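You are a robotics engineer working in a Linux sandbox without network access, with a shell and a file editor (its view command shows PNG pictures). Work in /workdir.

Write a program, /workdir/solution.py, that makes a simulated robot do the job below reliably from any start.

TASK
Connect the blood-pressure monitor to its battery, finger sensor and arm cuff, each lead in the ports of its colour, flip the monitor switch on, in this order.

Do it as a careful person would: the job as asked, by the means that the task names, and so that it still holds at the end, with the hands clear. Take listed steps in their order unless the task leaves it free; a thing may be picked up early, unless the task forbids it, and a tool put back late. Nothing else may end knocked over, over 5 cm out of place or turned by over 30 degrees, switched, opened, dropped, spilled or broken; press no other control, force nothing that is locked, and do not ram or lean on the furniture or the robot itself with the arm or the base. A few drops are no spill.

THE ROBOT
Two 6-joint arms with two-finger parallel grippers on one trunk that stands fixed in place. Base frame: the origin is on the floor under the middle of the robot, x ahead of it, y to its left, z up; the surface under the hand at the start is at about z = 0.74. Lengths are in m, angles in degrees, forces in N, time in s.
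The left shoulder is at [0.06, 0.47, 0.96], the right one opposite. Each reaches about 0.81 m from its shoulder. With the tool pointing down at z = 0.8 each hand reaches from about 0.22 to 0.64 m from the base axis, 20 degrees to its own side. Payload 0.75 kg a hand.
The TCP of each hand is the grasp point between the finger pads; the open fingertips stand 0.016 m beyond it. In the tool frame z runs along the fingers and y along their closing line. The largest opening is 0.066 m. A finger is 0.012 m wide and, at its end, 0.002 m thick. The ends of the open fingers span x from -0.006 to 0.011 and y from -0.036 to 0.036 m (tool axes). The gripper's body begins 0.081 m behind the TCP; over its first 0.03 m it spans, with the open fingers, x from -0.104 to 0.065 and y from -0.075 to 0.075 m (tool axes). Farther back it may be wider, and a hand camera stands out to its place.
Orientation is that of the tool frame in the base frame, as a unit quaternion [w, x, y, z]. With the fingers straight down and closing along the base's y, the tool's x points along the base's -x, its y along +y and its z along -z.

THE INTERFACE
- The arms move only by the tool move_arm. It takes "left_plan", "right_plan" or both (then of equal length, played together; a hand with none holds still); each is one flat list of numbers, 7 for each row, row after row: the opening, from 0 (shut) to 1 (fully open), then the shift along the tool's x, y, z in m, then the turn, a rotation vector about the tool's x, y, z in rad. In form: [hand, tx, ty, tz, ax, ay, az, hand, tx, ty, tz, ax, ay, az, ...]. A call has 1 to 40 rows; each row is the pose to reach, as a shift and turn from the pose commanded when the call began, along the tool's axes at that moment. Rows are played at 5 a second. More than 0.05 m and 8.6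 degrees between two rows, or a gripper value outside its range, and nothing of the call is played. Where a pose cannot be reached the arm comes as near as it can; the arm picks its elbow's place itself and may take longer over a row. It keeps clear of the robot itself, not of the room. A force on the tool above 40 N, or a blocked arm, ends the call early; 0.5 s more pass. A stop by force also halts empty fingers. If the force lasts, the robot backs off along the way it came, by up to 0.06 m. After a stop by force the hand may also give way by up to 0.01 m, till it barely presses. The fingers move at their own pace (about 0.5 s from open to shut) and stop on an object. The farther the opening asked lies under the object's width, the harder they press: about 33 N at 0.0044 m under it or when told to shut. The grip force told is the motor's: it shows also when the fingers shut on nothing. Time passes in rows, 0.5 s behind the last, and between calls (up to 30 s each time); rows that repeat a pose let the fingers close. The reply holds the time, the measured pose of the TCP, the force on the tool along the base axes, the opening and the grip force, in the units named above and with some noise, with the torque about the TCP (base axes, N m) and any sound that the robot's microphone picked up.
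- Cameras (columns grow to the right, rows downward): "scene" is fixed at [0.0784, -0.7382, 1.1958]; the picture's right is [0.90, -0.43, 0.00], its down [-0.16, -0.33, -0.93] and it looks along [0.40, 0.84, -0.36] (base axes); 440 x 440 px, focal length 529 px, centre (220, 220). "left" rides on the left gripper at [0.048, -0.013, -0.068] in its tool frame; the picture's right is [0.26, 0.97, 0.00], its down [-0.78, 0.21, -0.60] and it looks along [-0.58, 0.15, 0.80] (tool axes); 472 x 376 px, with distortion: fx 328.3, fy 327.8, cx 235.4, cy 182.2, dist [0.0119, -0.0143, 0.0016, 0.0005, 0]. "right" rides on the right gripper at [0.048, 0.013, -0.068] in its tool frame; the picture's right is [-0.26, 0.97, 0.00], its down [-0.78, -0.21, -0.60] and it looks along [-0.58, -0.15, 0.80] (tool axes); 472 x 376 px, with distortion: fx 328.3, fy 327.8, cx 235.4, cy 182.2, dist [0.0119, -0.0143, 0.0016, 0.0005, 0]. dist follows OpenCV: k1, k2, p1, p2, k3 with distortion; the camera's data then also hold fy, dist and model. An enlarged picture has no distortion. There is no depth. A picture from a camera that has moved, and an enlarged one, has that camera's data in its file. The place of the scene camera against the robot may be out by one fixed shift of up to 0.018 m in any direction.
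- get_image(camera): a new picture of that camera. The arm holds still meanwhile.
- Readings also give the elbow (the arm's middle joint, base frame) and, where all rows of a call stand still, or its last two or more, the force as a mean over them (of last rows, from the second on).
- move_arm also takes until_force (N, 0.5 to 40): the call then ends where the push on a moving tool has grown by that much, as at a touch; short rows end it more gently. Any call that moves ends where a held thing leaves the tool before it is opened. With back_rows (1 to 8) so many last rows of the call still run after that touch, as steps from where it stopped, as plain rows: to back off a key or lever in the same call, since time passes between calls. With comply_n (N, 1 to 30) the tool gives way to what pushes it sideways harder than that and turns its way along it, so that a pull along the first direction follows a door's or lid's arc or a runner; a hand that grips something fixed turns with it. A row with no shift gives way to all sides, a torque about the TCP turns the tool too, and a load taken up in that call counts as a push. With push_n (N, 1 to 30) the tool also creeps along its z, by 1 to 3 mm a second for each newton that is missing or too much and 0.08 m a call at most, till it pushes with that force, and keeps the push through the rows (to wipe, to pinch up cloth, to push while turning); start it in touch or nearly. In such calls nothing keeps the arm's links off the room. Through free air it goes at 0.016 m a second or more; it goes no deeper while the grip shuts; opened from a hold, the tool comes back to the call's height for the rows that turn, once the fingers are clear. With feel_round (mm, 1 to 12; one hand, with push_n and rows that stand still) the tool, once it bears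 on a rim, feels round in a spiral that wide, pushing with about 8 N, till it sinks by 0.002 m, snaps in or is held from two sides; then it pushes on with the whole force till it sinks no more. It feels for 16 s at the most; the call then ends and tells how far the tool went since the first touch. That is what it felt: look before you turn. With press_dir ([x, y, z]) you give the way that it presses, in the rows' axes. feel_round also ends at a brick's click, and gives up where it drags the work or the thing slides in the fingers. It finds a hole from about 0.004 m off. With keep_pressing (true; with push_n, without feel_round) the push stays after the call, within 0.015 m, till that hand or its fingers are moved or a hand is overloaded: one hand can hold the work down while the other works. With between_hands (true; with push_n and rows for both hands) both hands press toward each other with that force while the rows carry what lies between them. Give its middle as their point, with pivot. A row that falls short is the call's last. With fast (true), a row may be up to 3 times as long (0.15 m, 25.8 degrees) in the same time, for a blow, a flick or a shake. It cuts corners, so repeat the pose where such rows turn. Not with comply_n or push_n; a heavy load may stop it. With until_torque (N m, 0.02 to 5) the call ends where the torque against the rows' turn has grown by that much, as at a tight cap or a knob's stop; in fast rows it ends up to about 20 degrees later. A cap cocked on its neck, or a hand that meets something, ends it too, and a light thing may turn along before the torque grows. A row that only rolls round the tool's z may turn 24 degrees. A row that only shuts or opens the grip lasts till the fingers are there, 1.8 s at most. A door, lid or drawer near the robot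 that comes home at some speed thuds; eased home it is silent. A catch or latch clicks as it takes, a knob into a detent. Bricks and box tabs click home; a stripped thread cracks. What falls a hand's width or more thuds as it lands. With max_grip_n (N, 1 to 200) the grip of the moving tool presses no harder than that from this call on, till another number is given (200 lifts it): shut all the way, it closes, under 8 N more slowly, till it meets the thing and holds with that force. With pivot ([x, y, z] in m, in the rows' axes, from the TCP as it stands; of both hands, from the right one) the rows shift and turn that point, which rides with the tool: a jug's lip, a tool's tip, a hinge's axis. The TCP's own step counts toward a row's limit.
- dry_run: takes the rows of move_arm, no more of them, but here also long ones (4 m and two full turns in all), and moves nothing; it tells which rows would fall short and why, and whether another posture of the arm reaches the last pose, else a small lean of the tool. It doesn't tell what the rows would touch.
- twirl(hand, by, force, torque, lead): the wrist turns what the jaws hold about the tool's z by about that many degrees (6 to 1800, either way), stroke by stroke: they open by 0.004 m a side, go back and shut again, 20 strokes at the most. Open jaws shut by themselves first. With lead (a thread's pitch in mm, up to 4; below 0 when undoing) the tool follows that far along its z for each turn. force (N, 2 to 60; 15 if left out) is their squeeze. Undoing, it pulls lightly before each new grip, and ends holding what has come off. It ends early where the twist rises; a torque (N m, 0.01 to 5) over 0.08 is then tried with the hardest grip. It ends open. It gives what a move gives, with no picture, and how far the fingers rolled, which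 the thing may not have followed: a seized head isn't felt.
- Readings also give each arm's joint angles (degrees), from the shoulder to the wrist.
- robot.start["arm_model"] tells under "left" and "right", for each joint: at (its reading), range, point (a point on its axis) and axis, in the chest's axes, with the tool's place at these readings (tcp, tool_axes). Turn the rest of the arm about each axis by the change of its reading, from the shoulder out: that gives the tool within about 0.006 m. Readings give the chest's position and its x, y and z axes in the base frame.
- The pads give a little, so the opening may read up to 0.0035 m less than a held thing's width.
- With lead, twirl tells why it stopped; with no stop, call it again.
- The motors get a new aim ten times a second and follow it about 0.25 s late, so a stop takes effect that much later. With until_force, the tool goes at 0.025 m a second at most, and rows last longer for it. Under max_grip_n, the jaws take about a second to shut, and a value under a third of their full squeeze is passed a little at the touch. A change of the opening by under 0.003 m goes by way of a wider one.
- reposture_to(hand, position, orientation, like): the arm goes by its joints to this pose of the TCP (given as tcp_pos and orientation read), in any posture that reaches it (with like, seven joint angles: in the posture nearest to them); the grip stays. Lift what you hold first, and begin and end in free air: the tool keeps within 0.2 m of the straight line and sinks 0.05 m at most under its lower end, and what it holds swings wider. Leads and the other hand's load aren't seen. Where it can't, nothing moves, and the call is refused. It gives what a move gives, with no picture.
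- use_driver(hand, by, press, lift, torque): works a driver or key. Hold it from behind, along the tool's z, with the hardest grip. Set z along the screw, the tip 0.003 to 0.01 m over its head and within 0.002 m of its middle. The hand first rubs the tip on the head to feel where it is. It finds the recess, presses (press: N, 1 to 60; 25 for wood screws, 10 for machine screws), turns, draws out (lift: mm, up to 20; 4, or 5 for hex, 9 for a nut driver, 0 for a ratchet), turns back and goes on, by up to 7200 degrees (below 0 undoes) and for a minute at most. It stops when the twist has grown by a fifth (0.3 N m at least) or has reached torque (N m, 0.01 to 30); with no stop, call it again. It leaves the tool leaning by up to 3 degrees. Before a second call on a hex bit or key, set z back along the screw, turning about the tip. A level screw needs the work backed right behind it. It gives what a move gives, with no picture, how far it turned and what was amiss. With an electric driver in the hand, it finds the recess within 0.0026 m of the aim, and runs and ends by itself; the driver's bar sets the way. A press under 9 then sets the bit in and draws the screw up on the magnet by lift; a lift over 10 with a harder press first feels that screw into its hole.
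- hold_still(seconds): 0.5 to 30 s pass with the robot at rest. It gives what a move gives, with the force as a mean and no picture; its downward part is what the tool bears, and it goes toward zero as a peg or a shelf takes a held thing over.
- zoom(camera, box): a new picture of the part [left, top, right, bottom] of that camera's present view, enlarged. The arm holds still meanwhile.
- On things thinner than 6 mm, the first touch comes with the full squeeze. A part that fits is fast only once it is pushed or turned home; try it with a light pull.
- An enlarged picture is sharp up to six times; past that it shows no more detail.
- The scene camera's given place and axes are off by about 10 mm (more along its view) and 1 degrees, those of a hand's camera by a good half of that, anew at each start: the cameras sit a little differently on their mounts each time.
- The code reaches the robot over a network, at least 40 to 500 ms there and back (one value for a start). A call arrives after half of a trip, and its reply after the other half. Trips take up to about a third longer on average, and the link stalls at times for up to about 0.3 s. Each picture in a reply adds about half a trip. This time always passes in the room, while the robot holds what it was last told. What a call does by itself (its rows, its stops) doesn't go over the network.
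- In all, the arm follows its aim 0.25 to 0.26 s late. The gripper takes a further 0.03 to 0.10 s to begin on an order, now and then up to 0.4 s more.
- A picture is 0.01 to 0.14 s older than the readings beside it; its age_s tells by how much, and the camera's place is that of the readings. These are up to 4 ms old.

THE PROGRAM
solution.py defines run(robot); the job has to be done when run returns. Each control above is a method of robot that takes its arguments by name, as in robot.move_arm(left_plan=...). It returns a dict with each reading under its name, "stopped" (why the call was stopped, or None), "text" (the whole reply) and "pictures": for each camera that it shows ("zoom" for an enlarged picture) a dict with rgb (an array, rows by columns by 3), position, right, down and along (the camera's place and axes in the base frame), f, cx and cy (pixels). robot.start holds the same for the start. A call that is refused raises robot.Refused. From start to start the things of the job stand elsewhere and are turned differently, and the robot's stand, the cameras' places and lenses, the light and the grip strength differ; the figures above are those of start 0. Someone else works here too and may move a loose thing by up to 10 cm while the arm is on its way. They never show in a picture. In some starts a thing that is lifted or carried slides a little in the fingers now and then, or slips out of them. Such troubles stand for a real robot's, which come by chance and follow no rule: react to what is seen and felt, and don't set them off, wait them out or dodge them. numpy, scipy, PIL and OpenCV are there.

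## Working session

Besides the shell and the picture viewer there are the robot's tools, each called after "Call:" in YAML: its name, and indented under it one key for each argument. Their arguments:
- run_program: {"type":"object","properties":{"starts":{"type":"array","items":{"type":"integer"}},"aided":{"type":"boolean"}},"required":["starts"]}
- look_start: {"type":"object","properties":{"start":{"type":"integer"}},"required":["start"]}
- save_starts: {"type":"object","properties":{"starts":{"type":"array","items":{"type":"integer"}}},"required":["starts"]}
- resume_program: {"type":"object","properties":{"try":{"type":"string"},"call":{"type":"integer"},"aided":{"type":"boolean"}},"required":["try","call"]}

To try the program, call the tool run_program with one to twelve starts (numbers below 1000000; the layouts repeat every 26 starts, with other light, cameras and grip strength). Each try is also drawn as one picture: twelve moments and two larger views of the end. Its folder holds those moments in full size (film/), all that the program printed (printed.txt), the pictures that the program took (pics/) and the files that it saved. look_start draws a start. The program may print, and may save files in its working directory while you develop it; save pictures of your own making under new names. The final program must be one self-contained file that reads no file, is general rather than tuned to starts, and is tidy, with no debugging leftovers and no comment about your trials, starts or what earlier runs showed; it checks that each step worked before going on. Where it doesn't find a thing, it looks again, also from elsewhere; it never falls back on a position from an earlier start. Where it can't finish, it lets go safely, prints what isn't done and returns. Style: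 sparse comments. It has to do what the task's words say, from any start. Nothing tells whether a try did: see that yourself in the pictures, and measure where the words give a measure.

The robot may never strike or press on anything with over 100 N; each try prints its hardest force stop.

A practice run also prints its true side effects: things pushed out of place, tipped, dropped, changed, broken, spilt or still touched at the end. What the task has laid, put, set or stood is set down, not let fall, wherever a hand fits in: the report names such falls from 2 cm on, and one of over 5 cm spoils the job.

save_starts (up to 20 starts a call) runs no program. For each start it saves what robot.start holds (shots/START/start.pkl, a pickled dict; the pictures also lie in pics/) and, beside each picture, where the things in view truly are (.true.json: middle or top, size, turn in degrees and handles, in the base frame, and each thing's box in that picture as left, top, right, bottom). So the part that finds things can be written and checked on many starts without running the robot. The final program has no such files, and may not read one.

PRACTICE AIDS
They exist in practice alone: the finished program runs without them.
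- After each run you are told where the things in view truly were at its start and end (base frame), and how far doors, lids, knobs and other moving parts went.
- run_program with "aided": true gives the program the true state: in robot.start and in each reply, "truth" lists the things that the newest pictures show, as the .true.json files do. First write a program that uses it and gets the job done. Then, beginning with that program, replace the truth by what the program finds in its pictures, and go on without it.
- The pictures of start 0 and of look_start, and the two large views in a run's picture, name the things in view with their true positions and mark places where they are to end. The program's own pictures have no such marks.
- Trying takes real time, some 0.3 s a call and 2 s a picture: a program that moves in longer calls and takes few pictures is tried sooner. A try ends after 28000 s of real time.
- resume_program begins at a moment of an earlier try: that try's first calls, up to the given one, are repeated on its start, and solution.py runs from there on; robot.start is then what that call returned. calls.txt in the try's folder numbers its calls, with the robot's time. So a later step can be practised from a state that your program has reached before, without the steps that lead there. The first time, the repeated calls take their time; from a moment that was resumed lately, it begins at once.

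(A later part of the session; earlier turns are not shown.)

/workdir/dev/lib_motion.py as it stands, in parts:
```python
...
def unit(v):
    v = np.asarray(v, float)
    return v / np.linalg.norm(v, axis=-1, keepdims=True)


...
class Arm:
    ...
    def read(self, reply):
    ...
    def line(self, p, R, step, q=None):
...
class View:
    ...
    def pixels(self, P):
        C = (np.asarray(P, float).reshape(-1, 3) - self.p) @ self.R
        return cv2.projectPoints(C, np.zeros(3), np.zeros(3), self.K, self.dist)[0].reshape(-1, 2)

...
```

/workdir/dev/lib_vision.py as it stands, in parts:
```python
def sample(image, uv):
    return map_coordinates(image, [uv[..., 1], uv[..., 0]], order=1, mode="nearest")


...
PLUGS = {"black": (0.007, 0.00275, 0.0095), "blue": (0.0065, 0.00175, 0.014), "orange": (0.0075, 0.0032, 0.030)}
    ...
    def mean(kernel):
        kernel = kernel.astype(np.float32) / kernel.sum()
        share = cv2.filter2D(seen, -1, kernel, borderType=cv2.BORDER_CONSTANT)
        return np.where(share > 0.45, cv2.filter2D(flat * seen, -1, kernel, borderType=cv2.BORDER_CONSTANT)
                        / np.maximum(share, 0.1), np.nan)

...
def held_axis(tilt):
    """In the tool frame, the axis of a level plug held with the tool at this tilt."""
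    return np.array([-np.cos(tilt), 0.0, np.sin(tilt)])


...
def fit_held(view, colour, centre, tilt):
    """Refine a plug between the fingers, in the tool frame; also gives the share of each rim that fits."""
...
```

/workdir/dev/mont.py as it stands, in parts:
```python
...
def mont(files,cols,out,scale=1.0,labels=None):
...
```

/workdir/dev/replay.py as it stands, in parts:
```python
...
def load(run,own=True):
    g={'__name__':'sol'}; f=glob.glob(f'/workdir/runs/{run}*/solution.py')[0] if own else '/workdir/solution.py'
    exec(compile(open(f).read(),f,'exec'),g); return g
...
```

```bash
cd /workdir; sh dev/mk.sh dev/main.py dev/rec.py; cat dev/ds.py; cat dev/v3.py dev/v2.py dev/v4.py; cat dev/sl.py; cat dev/util.py; ls runs | head -40; nproc
```

```text
"""cache: every held / close look with the program's own state, by replaying the run"""
import sys,pickle,glob,copy,numpy as np
from replay import load
out=[]
for path in sorted(glob.glob('/workdir/runs/016_*')):
    run=path.split('/')[-1]; src=open(path+'/solution.py').read().replace("runs/{REPLAY[0]}*/","runs/{REPLAY[0]}/")
    g={'__name__':'sol'}; exec(compile(src,'s','exec'),g)
    def tr(g,col,p):
        T=[t for t in g['REC'].truth if t['name']==col+' plug']; return min(T,key=lambda t:np.linalg.norm(t['centre']-p))
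    def wrap(g=g,run=run):
        ol,ot,orf=g['Plug'].look,g['Port'].track,g['refind_plug']; last={}
        def look(self,*a,**k):
            h=self.hand; la=h.look_at
            def keep(*b):
                v=la(*b); out.append(dict(kind='held',run=run,call=len(g['REC'].log),col=self.colour,view=dict(v.__dict__),centre=self.centre.copy(),tilt=self.tilt,truth=tr(g,self.colour,h.p),R=h.R,id=id(self))); last['plug']=self; return v
            h.look_at=keep
            try: return ol(self,*a,**k)
            finally: del h.look_at
        def track(self,view,*a,**k):
            r=ot(self,view,*a,**k); out[-1].update(port=(self.centre.copy(),self.axis.copy()),depth=last['plug'].offset(self)[0],load=view.load); return r
        def refind(view,col,c,a,reach):
            r=orf(view,col,c,a,reach); out.append(dict(kind='lying',run=run,call=len(g['REC'].log),col=col,view=dict(view.__dict__),centre=c,axis=a,reach=reach,old=r,truth=tr(g,col,c))); return r
        g['Plug'].look,g['Port'].track,g['refind_plug']=look,track,refind
    wrap(); g['REPLAY']=(run,len(pickle.load(open(path+'/rec.pkl','rb'))['log']))
    try: g['run'](None)
    except SystemExit as e: print(e)
    print(run,len(out),flush=True)
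pickle.dump(out,open('/workdir/dev/ds016.pkl','wb'))
from off import *
ims=[];lab=[]
for a in sys.argv[3:]:
    run,I=a.split(':'); Z={i:v for i,n,kw,r,v in loadrec(run) if v}
    for i in eval('['+I+']'): ims.append(bright(Z[i])); lab.append(f'{run[9:]}:{i}')
mont(ims,int(sys.argv[1]),'m.png',float(sys.argv[2]),labels=lab)
from off import *
ims=[];lab=[]
for a in sys.argv[2:]:
    run,I=a.split(':'); Z={i:v for i,n,kw,r,v in loadrec(run) if v}
    for i in eval('['+I+']'):
        g=Z[i].rgb[...,::-1].astype(np.float32); g=np.log(g+8); lo,hi=np.percentile(g,[0.5,99.5])
        ims.append(np.clip((g-lo)/(hi-lo)*255,0,255).astype(np.uint8)); lab.append(f'{run[9:]}:{i}')
mont(ims,int(sys.argv[1]),'m.png',0.9,labels=lab)
from off import *
ims=[];lab=[]
for a in sys.argv[2:]:
    run,I=a.split(':'); Z={i:v for i,n,kw,r,v in loadrec(run) if v}
    for i in eval('['+I+']'):
        g=Z[i].rgb[20:290,115:385,::-1].astype(np.float32); g=np.log(g+8); lo,hi=np.percentile(g,[0.5,99.5])
        ims.append(cv2.resize(np.clip((g-lo)/(hi-lo)*255,0,255).astype(np.uint8),None,fx=2,fy=2,interpolation=cv2.INTER_CUBIC)); lab.append(f'{run[9:]}:{i}')
mont(ims,int(sys.argv[1]),'m.png',1,labels=lab)
"""true tilt of the held plug at each look, against the estimate"""
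import sys,pickle,numpy as np,re,glob
for run in [r.split('/')[-1] for a in sys.argv[1:] for r in sorted(glob.glob(f'/workdir/runs/{a}'))]:
    log=pickle.load(open(f'/workdir/runs/{run}/rec.pkl','rb'))['log']; out=''; 
    for l in open(f'/workdir/runs/{run}/notes.txt').read().split('\n'):
        w=l.split()
        if len(w)<2: continue
        if w[1]=='==': col=w[2]
        if w[1]=='stow': col='orange'
        if w[1]=='MISS': out+=' MISS'
        if w[1] in('lying','drop'):
            r=log[int(w[0])-1][2]; pic=list(r['pictures'].values())[0]; p=np.array(pic['position'])+.08*np.array(pic['along'])
            pl=min((t for t in r['truth'] if t['name']==col+' plug'),key=lambda t:np.linalg.norm(t['centre']-p))
            out+=(f"\n{run[4:]} {w[0]} {col[:3]} {pl['tilt']-90}:" if w[1]=='lying' else f" {pl['tilt']-90}({w[2]})")
    print(out,end='')
import json,glob,sys,numpy as np,cv2
sys.path.insert(0,'/workdir/dev')
from base import *
from mont import mont
from scipy.ndimage import map_coordinates, gaussian_filter1d
from scipy.optimize import least_squares
np.set_printoptions(precision=4,suppress=True,linewidth=170)
def load(f):
    d=json.load(open(f[:-4]+'.json')); d['rgb']=cv2.imread(f)[...,::-1].copy(); return Pic(d)
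def ring_edge(pic,c,r0,n=180,span=0.3):
    im=cv2.GaussianBlur(pic.rgb.astype(np.float32),(0,0),1.0)
    a=np.arange(n)*2*np.pi/n; rs=np.arange(r0*(1-span),r0*(1+span),0.25)
    U=c[0]+np.cos(a)[:,None]*rs; V=c[1]+np.sin(a)[:,None]*rs
    P=np.stack([map_coordinates(im[...,k],[V,U],order=1,mode='nearest') for k in range(3)],-1)
    g=np.linalg.norm(gaussian_filter1d(P,4,axis=1,order=1),axis=-1)
    i=g.argmax(1); r=rs[i]
    return np.c_[c[0]+np.cos(a)*r,c[1]+np.sin(a)*r]
def circle_pose(pic,pts,n0,rad=0.013,asp=1.0):
    d=pic.crays(pts); m=d.mean(0); z=rad/np.linalg.norm(d-m,axis=1).mean()
    def un(x):
        return m*z+x[:3]*1e-3, Rot.from_rotvec(np.cross(n0,[0,0,1])*0+[x[3],x[4],0]).apply(n0)
    def res(x):
        c,n=un(x); P=d*((c@n)/(d@n))[:,None]
        return (np.linalg.norm(P-c,axis=1)-rad)*1e3
    r=least_squares(res,np.zeros(5),loss='soft_l1',f_scale=0.05)
    return (*un(r.x),np.std(r.fun))
003_start0
004_start7
005_start8
006_start1
006_start8
007_start8
008_start8
009_start8
010_start8
011_start8
012_start17
013_start17
014_start0
014_start17
014_start8
015_start0
016_start0
016_start11
016_start20
016_start23
016_start3
016_start8
017_start23
018_start23
019_start23
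020_start23
021_start23
022_start23
023_start0
2
```

```bash
cd /workdir/dev; cat off.py replay.py mont.py; cat > dsl.py <<'E'
import sys,pickle,numpy as np,cv2
np.set_printoptions(precision=1,suppress=True,linewidth=200)
for f in ('lib_motion','lib_vision','lib_hand'): exec(open(f'/workdir/dev/{f}.py').read())
from mont import mont
def V(d):
    v=View.__new__(View); v.__dict__=dict(d); return v
def dsload(name='ds016'):
    D=pickle.load(open(f'/workdir/dev/{name}.pkl','rb'))
    for e in D: e['view']=V(e['view']); e['tag']=f"{e['run'][9:]}:{e['call']}"
    return D
def stretch(rgb):
    g=np.log(rgb[...,::-1].astype(np.float32)+8); lo,hi=np.percentile(g,[0.5,99.5])
    return np.ascontiguousarray(np.clip((g-lo)/(hi-lo)*255,0,255).astype(np.uint8))
E
python3 -c "
from dsl import *
D=dsload()
import collections
print(collections.Counter((e['kind'],e['col']) for e in D))
print(D[0]['truth'])
for e in D:
    if e['col']=='black' and e['run'].endswith('11'): print(e['tag'],e['kind'],e['truth']['tilt'],e.get('depth'))
" | head -70
```

```text
import sys,pickle,glob,json,time
for f in ('lib_motion','lib_vision'): exec(open(f'/workdir/dev/{f}.py').read())
from mont import mont
np.set_printoptions(precision=2,suppress=True,linewidth=170)
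def q2R(q):
    w,*v=unit(q); return rot(2*np.arctan2(np.linalg.norm(v),w)*unit(v))
def bright(v): return np.ascontiguousarray((255*(v.rgb[...,::-1]/255.)**0.6).astype(np.uint8))
def dots(im,uv,c=(0,0,255),r=1):
    for u in uv:
        if np.all(np.abs(u)<5000): cv2.circle(im,tuple(np.round(u).astype(int)),r,c,-1)
def startview(s,side):
    st=pickle.load(open(f'/workdir/shots/{s}/start.pkl','rb'))
    p,R,gap=np.array(st[side+'_tcp_pos']),q2R(st[side+'_orientation']),st[side+'_finger_gap']
    v=View(st['pictures'][side]).moved(R.T,-R.T@p)
    m,q=fit_mount(v,gap); w=m.moved(R,p); w.hand=(p,R,gap)
    w.white=np.median(w.rgb[:100,140:330].reshape(-1,3),axis=0)
    return w,q,(m.p-v.p)*1e3
def truth(s):
    th={}
    for c in ['scene','left','right']:
        for t in json.load(open(f'/workdir/shots/{s}/pics/000_{c}.true.json'))['things']: th[(t['name'],tuple(t['centre']))]=t
    return list(th.values())
def loadlog(run):
    out=[]
    for tag,d,a in pickle.load(open(glob.glob(f'/workdir/runs/{run}*/log.pkl')[0],'rb')):
        v=View.__new__(View); v.__dict__=d; out.append((tag,v,a))
    return out
exec(open('/workdir/dev/lib_hand.py').read())
def run(robot): pass
exec(open('/workdir/dev/rec.py').read())
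def loadrec(run):
    """yields (index, name, kw, reply, view or None) with hands calibrated at their first get_image"""
    old=pickle.load(open(glob.glob(f'/workdir/runs/{run}/rec.pkl')[0],'rb'))
    class R: pass
    rb=R(); rb.start=_unpack(old['start'])
    H={s:Hand(rb,s) for s in('left','right')}; done=set(); out=[]
    for i,(n,kw,r) in enumerate(old['log']):
        if isinstance(r,str): continue
        r=_unpack(r); v=None
        if n=='move_arm':
            for s,h in H.items():
                h.read(r)
                if s+'_plan' in kw: h.opening=kw[s+'_plan'][-7]
        elif n in('get_image','zoom') and kw['camera']!='scene':
            h=H[kw['camera']]; pic=list(r['pictures'].values())[0]
            if h.side not in done:
                done.add(h.side); h.look=lambda h=h,pic=pic:h.placed(pic); h.calibrate()
            v=h.placed(pic); v.side=h.side; v.opening=h.opening
        out.append((i+1,n,kw,r,v))
    return out
"""offline replay of a run with its own solution.py; usage: g=load('012'); patch; go(g,'012')"""
import glob,sys
def load(run,own=True):
    g={'__name__':'sol'}; f=glob.glob(f'/workdir/runs/{run}*/solution.py')[0] if own else '/workdir/solution.py'
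    exec(compile(open(f).read(),f,'exec'),g); return g
def go(g,run,n=10**6):
    import pickle
    g['REPLAY']=(run,min(n,len(pickle.load(open(glob.glob(f'/workdir/runs/{run}*/rec.pkl')[0],'rb'))['log'])))
    try: g['run'](None)
    except SystemExit as e: print(e)
import sys,cv2,numpy as np
def mont(files,cols,out,scale=1.0,labels=None):
    ims=[cv2.imread(f) if isinstance(f,str) else f for f in files]
    h=max(i.shape[0] for i in ims); w=max(i.shape[1] for i in ims)
    rows=(len(ims)+cols-1)//cols
    M=np.zeros((rows*h,cols*w,3),np.uint8)
    for k,i in enumerate(ims):
        r,c=divmod(k,cols); M[r*h:r*h+i.shape[0],c*w:c*w+i.shape[1]]=i
        if labels: cv2.putText(M,str(labels[k]),(c*w+4,r*h+16),cv2.FONT_HERSHEY_SIMPLEX,0.55,(0,255,255),1)
    if scale!=1: M=cv2.resize(M,None,fx=scale,fy=scale,interpolation=cv2.INTER_AREA if scale<1 else cv2.INTER_CUBIC)
    cv2.imwrite(out,M)
if __name__=='__main__':
    mont(sys.argv[3:],int(sys.argv[2]),sys.argv[1],labels=[f.split('/')[-1] for f in sys.argv[3:]])
Counter({('held', 'blue'): 118, ('lying', 'orange'): 104, ('held', 'orange'): 94, ('held', 'black'): 87, ('lying', 'black'): 79, ('lying', 'blue'): 51})
{'name': 'orange plug', 'centre': [0.47, 0.099, 0.747], 'size': [0.015, 0.015, 0.068], 'yaw': -110.0, 'tilt': 90, 'foot_top_z': [0.74, 0.755]}
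11:23 lying 90 None
11:25 lying 90 None
11:28 lying 90 None
11:31 held 90 None
11:33 held 89 -0.052169424527187265
11:35 held 89 -0.034574069749465655
11:37 held 90 -0.019462057144137818
11:42 held 91 -0.009400948547513414
11:47 held 91 -0.003980058197963412
11:52 held 92 -0.0004942425542824695
11:66 held 89 -0.05136933876209324
11:68 held 89 -0.035495239365903215
11:70 held 90 -0.019189514749210546
11:75 held 91 -0.008408828035339811
11:79 held 91 -0.0037850215280586124
11:84 held 91 -0.0004868138278419298
11:115 lying 90 None
11:117 lying 90 None
11:121 lying 90 None
11:135 lying 90 None
11:137 lying 90 None
11:141 lying 90 None
11:144 lying 90 None
11:147 lying 90 None
11:150 held 90 None
11:168 lying 90 None
11:170 lying 90 None
11:175 lying 90 None
11:178 lying 90 None
11:181 lying 90 None
11:197 lying 90 None
11:199 lying 90 None
11:203 lying 90 None
11:207 lying 90 None
```

```bash
cd /workdir/dev; python3 -c "
from dsl import *
D=dsload()
T=['11:23','11:25','11:28','11:31','11:33','11:37','11:47','11:52','0:275','0:299','20:116','3:69']
E={e['tag']:e for e in D}
mont([stretch(E[t]['view'].rgb) for t in T],4,'m.png',0.9,labels=T)
"
```

```text
(no output)
```

View /workdir/dev/m.png

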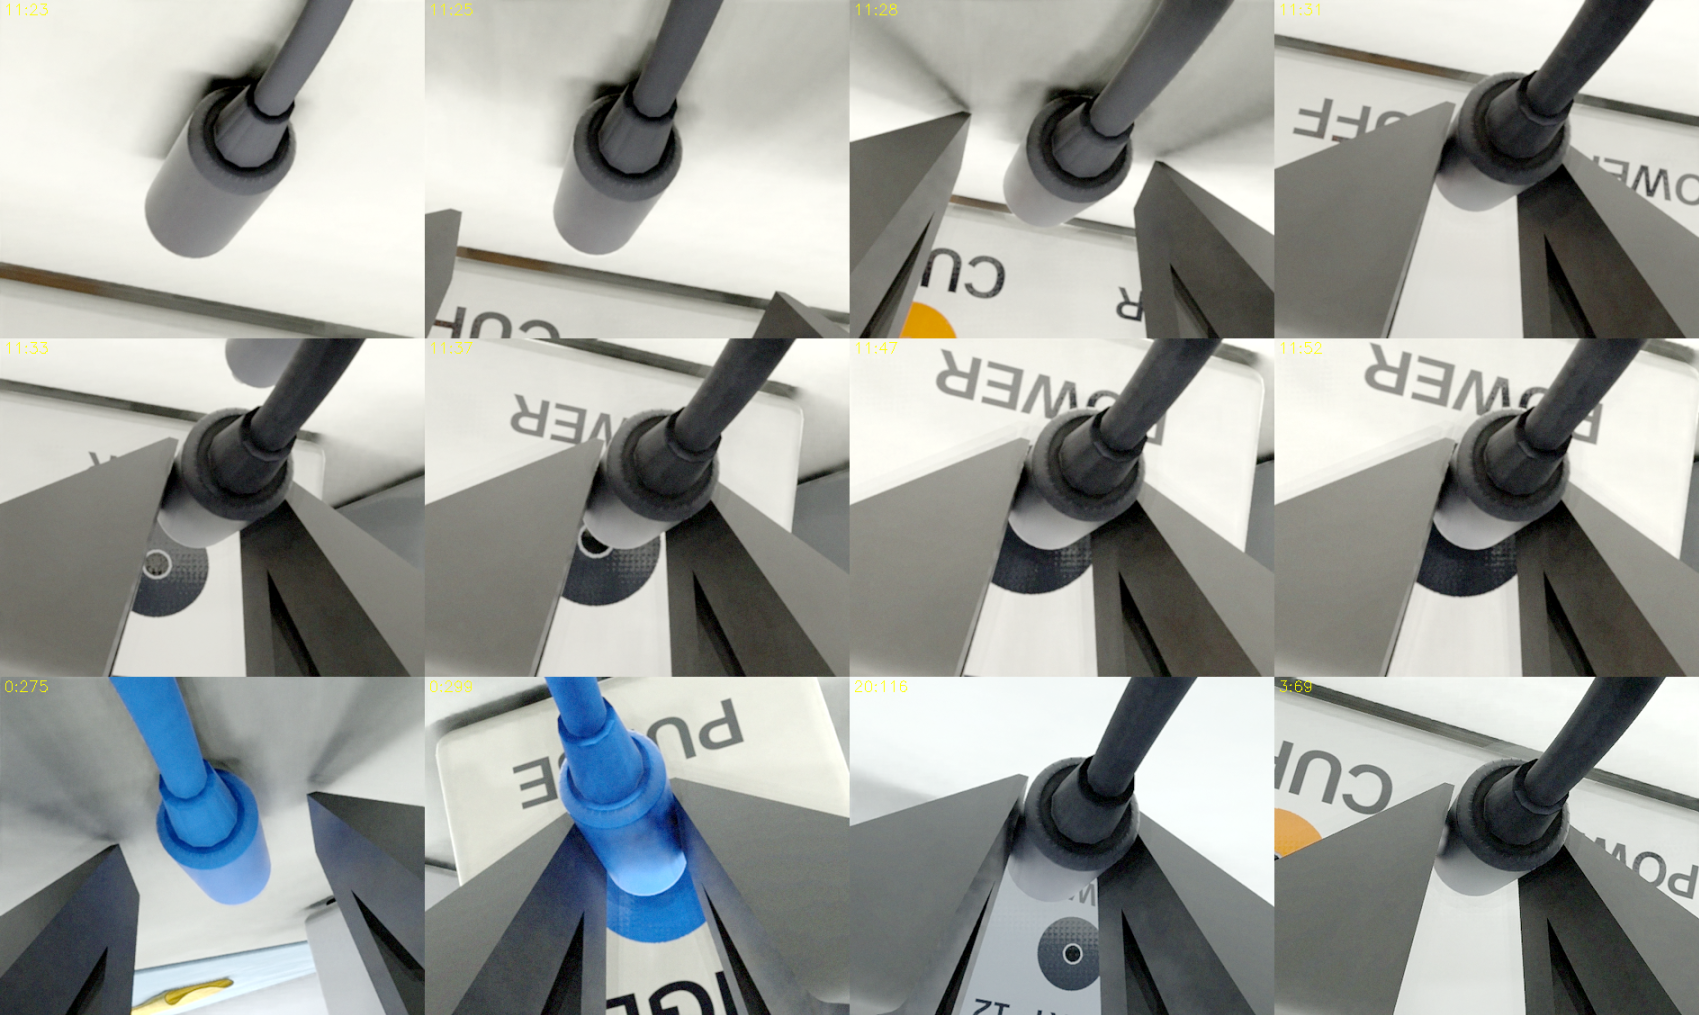

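```bash
cd /workdir/dev; cat > f1.py <<'E'
from dsl import *
D=dsload()
rows=[]
for col in PLUGS:
    for kind in ('lying','held'):
        P=[];P2=[]
        for e in D:
            if e['col']!=col or e['kind']!=kind: continue
            v=e['view']
            if kind=='lying':
                c,a,sh=e['old']
                if sh<0.85 or abs(a[2])>0.12: continue
            else:
                p,R,_=v.hand; c,t,sh=fit_held(v,col,e['centre'],e['tilt'])
                if min(sh)<0.7: continue
                c,a=p+R@c,R@held_axis(t)
            eye=v.p-c; tw=unit(eye-(eye@a)*a); sd=np.cross(a,tw)
            g=np.log(v.rgb.astype(np.float32).max(2)+8)
            ang=np.radians(np.arange(-60,61,10)); rs=np.arange(0,0.0101,0.00005)
            out=np.cos(ang)[:,None]*tw+np.sin(ang)[:,None]*sd
            for s,L in((-0.013,P),(-0.025,P2)):
                X=c+s*a+out[:,None]*rs[None,:,None]
                L.append(sample(g,v.pixels(X).reshape(len(ang),len(rs),2)))
        for name,L in(('rear',P),('end',P2)):
            m=np.array(L); m=m-m.mean((1,2),keepdims=True); mm=m.mean(0)
            im=cv2.resize(np.clip(128+mm*500,0,255).astype(np.uint8),(804,52),interpolation=cv2.INTER_NEAREST)
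            each=cv2.resize(np.clip(128+m[:,4:9].mean(1)*400,0,255).astype(np.uint8),(804,70),interpolation=cv2.INTER_NEAREST)
            im=cv2.cvtColor(np.vstack([im,each,np.zeros((4,804),np.uint8)]),cv2.COLOR_GRAY2BGR)
            for r in range(11): cv2.line(im,(r*80+2,46),(r*80+2,58),(0,0,255),1)
            cv2.putText(im,f'{col} {kind} {name} n={len(L)}',(4,16),0,0.5,(0,255,255),1); rows.append(im)
mont(rows,2,'m.png')
E
python3 f1.py
```

```text
(no output)
```

View /workdir/dev/m.png

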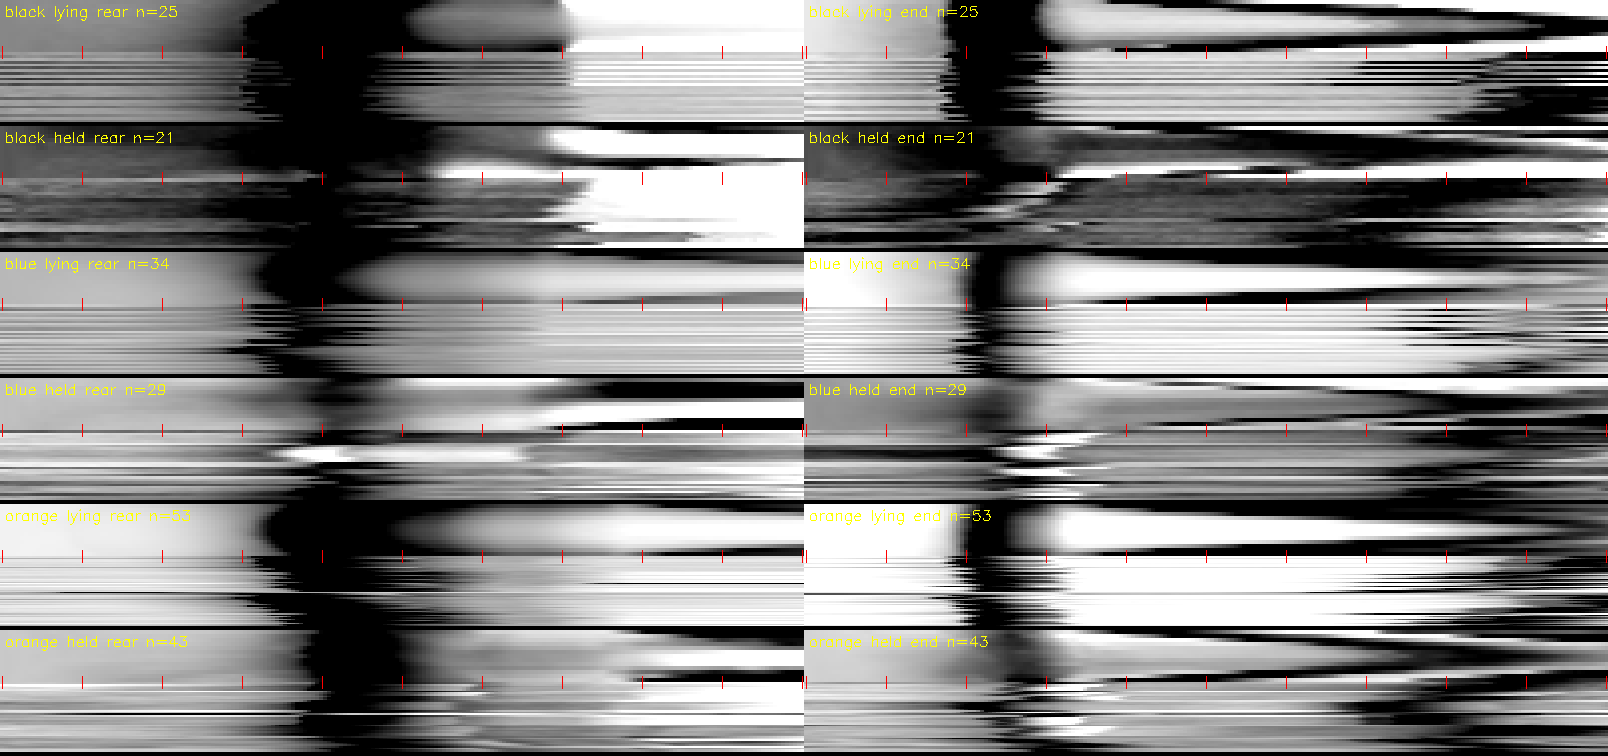

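```bash
cd /workdir/dev; cat > f2.py <<'E'
from dsl import *
D=dsload(); E={e['tag']:e for e in D}
ims=[];T=sys.argv[1:]
for t in T:
    e=E[t]; v=e['view']
    if e['kind']=='lying': c,a=e['old'][:2]
    else: p,R,_=v.hand; c,a=p+R@e['centre'],R@held_axis(e['tilt'])
    u=v.pixels(c-0.008*a)[0].astype(int); x0,y0=np.clip(u-125,0,[472-250,376-250])
    ims.append(cv2.resize(stretch(v.rgb[y0:y0+250,x0:x0+250]),None,fx=2.2,fy=2.2,interpolation=cv2.INTER_CUBIC))
mont(ims,3,'m.png',labels=T)
E
python3 -c "
from dsl import *
D=dsload()
print([(e['tag'],e['kind'][0],e['col'][:3]) for e in D if e['run'].endswith('20') and e['col']!='black'])"; python3 f2.py 11:25 11:28 11:47 0:275 0:299 20:116
```

```text
[('20:165', 'l', 'ora'), ('20:167', 'l', 'ora'), ('20:171', 'l', 'ora'), ('20:189', 'l', 'ora'), ('20:191', 'l', 'ora'), ('20:195', 'l', 'ora'), ('20:222', 'l', 'blu'), ('20:224', 'l', 'blu'), ('20:228', 'l', 'blu'), ('20:231', 'h', 'blu'), ('20:235', 'h', 'blu'), ('20:237', 'h', 'blu'), ('20:239', 'h', 'blu'), ('20:244', 'h', 'blu'), ('20:249', 'h', 'blu'), ('20:251', 'h', 'blu'), ('20:282', 'l', 'blu'), ('20:284', 'l', 'blu'), ('20:288', 'l', 'blu'), ('20:291', 'h', 'blu'), ('20:295', 'h', 'blu'), ('20:297', 'h', 'blu'), ('20:299', 'h', 'blu'), ('20:304', 'h', 'blu'), ('20:308', 'h', 'blu'), ('20:313', 'h', 'blu'), ('20:348', 'l', 'ora'), ('20:350', 'l', 'ora'), ('20:354', 'l', 'ora'), ('20:357', 'h', 'ora'), ('20:359', 'h', 'ora'), ('20:361', 'h', 'ora'), ('20:363', 'h', 'ora'), ('20:368', 'h', 'ora'), ('20:373', 'h', 'ora'), ('20:376', 'h', 'ora'), ('20:435', 'l', 'ora'), ('20:437', 'l', 'ora'), ('20:441', 'l', 'ora'), ('20:454', 'l', 'ora'), ('20:456', 'l', 'ora'), ('20:460', 'l', 'ora'), ('20:463', 'l', 'ora'), ('20:467', 'l', 'ora'), ('20:481', 'l', 'ora'), ('20:483',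 'l', 'ora'), ('20:487', 'l', 'ora'), ('20:490', 'l', 'ora'), ('20:493', 'h', 'ora'), ('20:497', 'h', 'ora'), ('20:499', 'h', 'ora'), ('20:501', 'h', 'ora'), ('20:506', 'h', 'ora'), ('20:511', 'h', 'ora'), ('20:514', 'h', 'ora')]
```

View /workdir/dev/m.png

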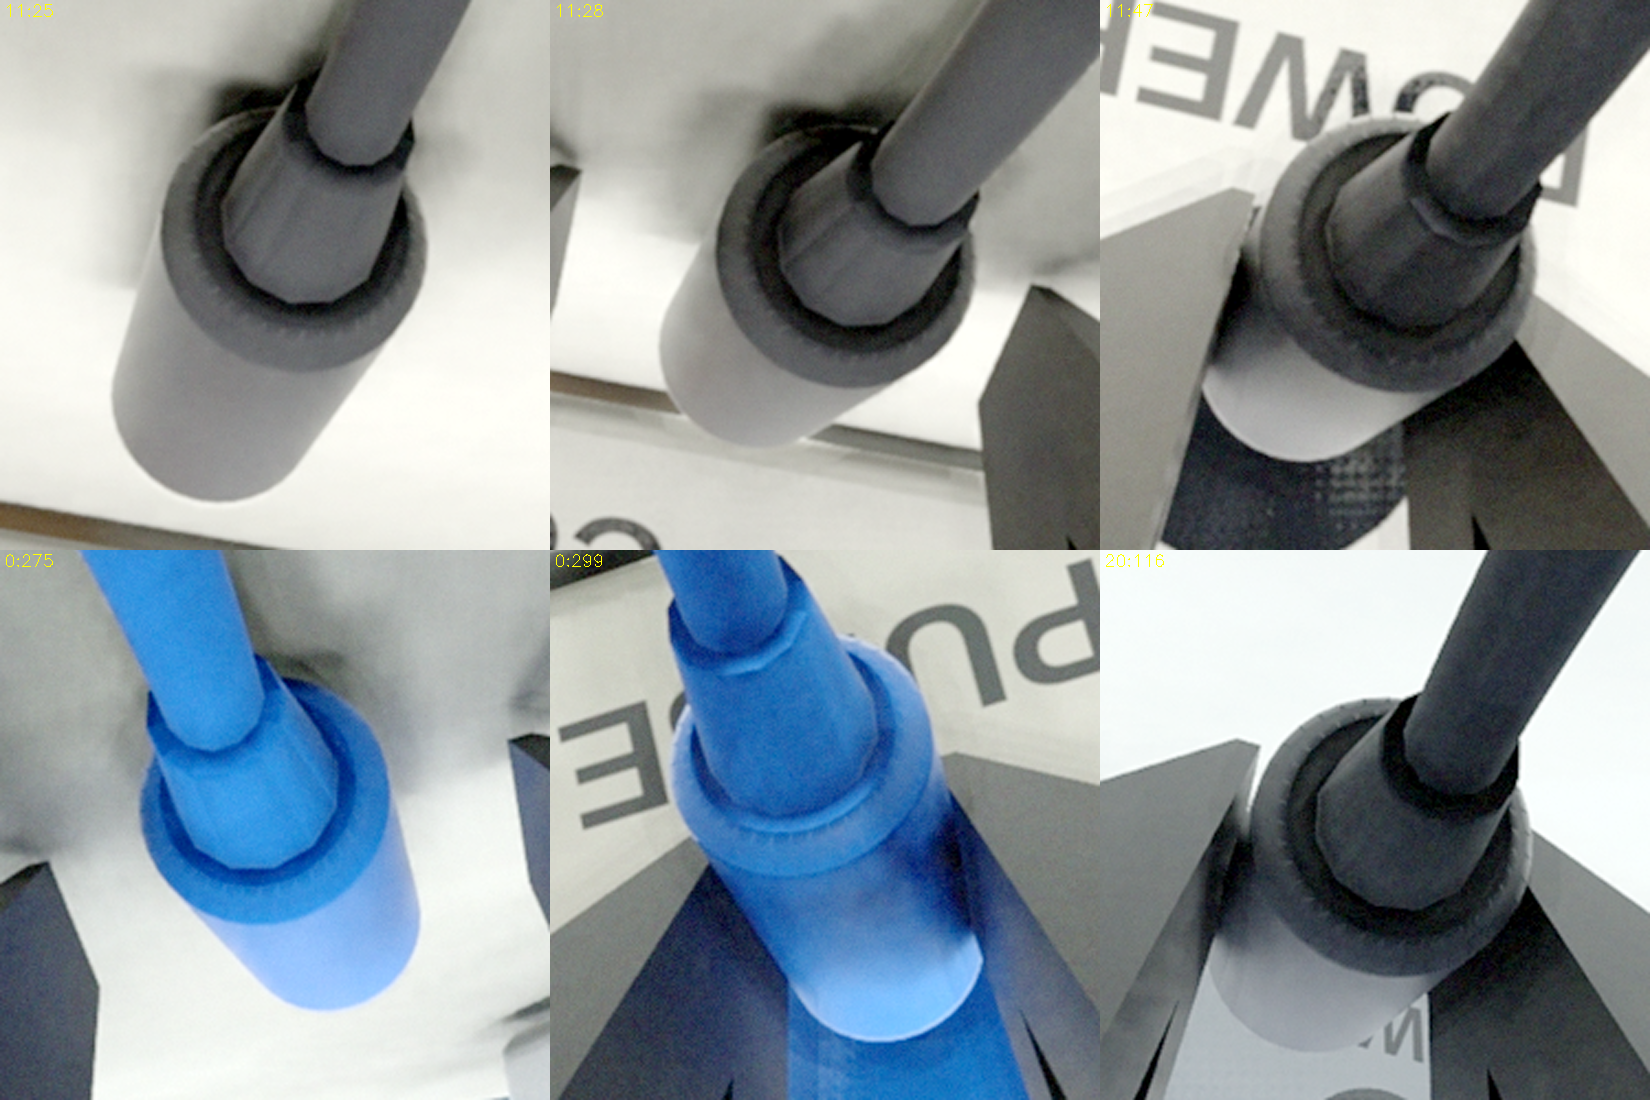

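```bash
cd /workdir/dev; cat > f3.py <<'E'
from dsl import *
D=dsload()
rows=[]
rs=np.arange(0.0015,0.0085,0.0001); ss=np.arange(-0.030,-0.008,0.0002)
for col in PLUGS:
    acc=np.zeros((len(rs),len(ss)));n=0
    for e in D:
        if e['col']!=col or e['kind']!='lying': continue
        v=e['view']; c,a,sh=e['old']
        if sh<0.85 or abs(a[2])>0.12: continue
        eye=v.p-c; tw=unit(eye-(eye@a)*a); sd=np.cross(a,tw)
        g=cv2.GaussianBlur(np.log(v.rgb.astype(np.float32).mean(2)+8),(0,0),0.8)
        ang=np.radians(np.arange(-80,81,10))
        out=np.cos(ang)[:,None]*tw+np.sin(ang)[:,None]*sd
        def at(dr):
            X=c+ss[None,:,None,None]*a+out[None,None]*(rs+dr)[:,None,None,None]
            C=(X-v.p)@v.R
            return sample(g,C[...,:2]/C[...,2:]*v.f+v.K[:2,2])
        acc+=np.tanh((at(0.00015)-at(-0.00015))/0.08).mean(2); n+=1
    acc/=n
    for sg in(1,-1):
        A=(sg*acc).astype(np.float32)
        for i,j in zip(*np.nonzero((A==cv2.dilate(A,np.ones((9,15))))&(A>0.2))): print(col,sg,round(rs[i]*1e3,1),round(ss[j]*1e3,1),round(float(A[i,j]),2))
    rows.append(cv2.resize(np.clip(128+acc*160,0,255).astype(np.uint8),None,fx=5,fy=5,interpolation=cv2.INTER_NEAREST)[...,None].repeat(3,2))
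mont(rows,3,'m.png')
E
python3 f3.py
```

```text
black 1 1.7 -22.4 0.81
black 1 2.9 -25.0 0.97
black 1 4.5 -28.8 0.72
black 1 4.6 -14.4 0.84
black 1 5.2 -29.8 0.56
black 1 5.7 -15.2 0.99
black 1 6.7 -24.2 0.32
black 1 7.2 -13.2 0.95
black 1 8.2 -26.0 0.36
black 1 8.4 -21.8 0.59
black -1 2.0 -25.2 0.94
black -1 4.2 -14.8 1.0
blue 1 2.9 -25.2 0.93
blue 1 5.2 -15.2 0.95
blue 1 6.2 -25.0 0.23
blue 1 6.7 -13.2 0.76
blue 1 7.8 -8.2 0.22
blue 1 7.9 -29.8 0.2
blue -1 2.1 -25.2 0.98
blue -1 4.2 -14.8 0.99
orange 1 2.8 -24.8 0.9
orange 1 4.4 -28.4 0.55
orange 1 5.2 -30.0 0.44
orange 1 5.2 -14.2 0.84
orange 1 6.1 -14.0 0.83
orange 1 6.2 -16.2 0.81
orange 1 7.5 -12.6 0.73
orange -1 2.1 -25.4 0.9
orange -1 3.4 -23.6 0.35
orange -1 4.1 -14.6 0.95
```

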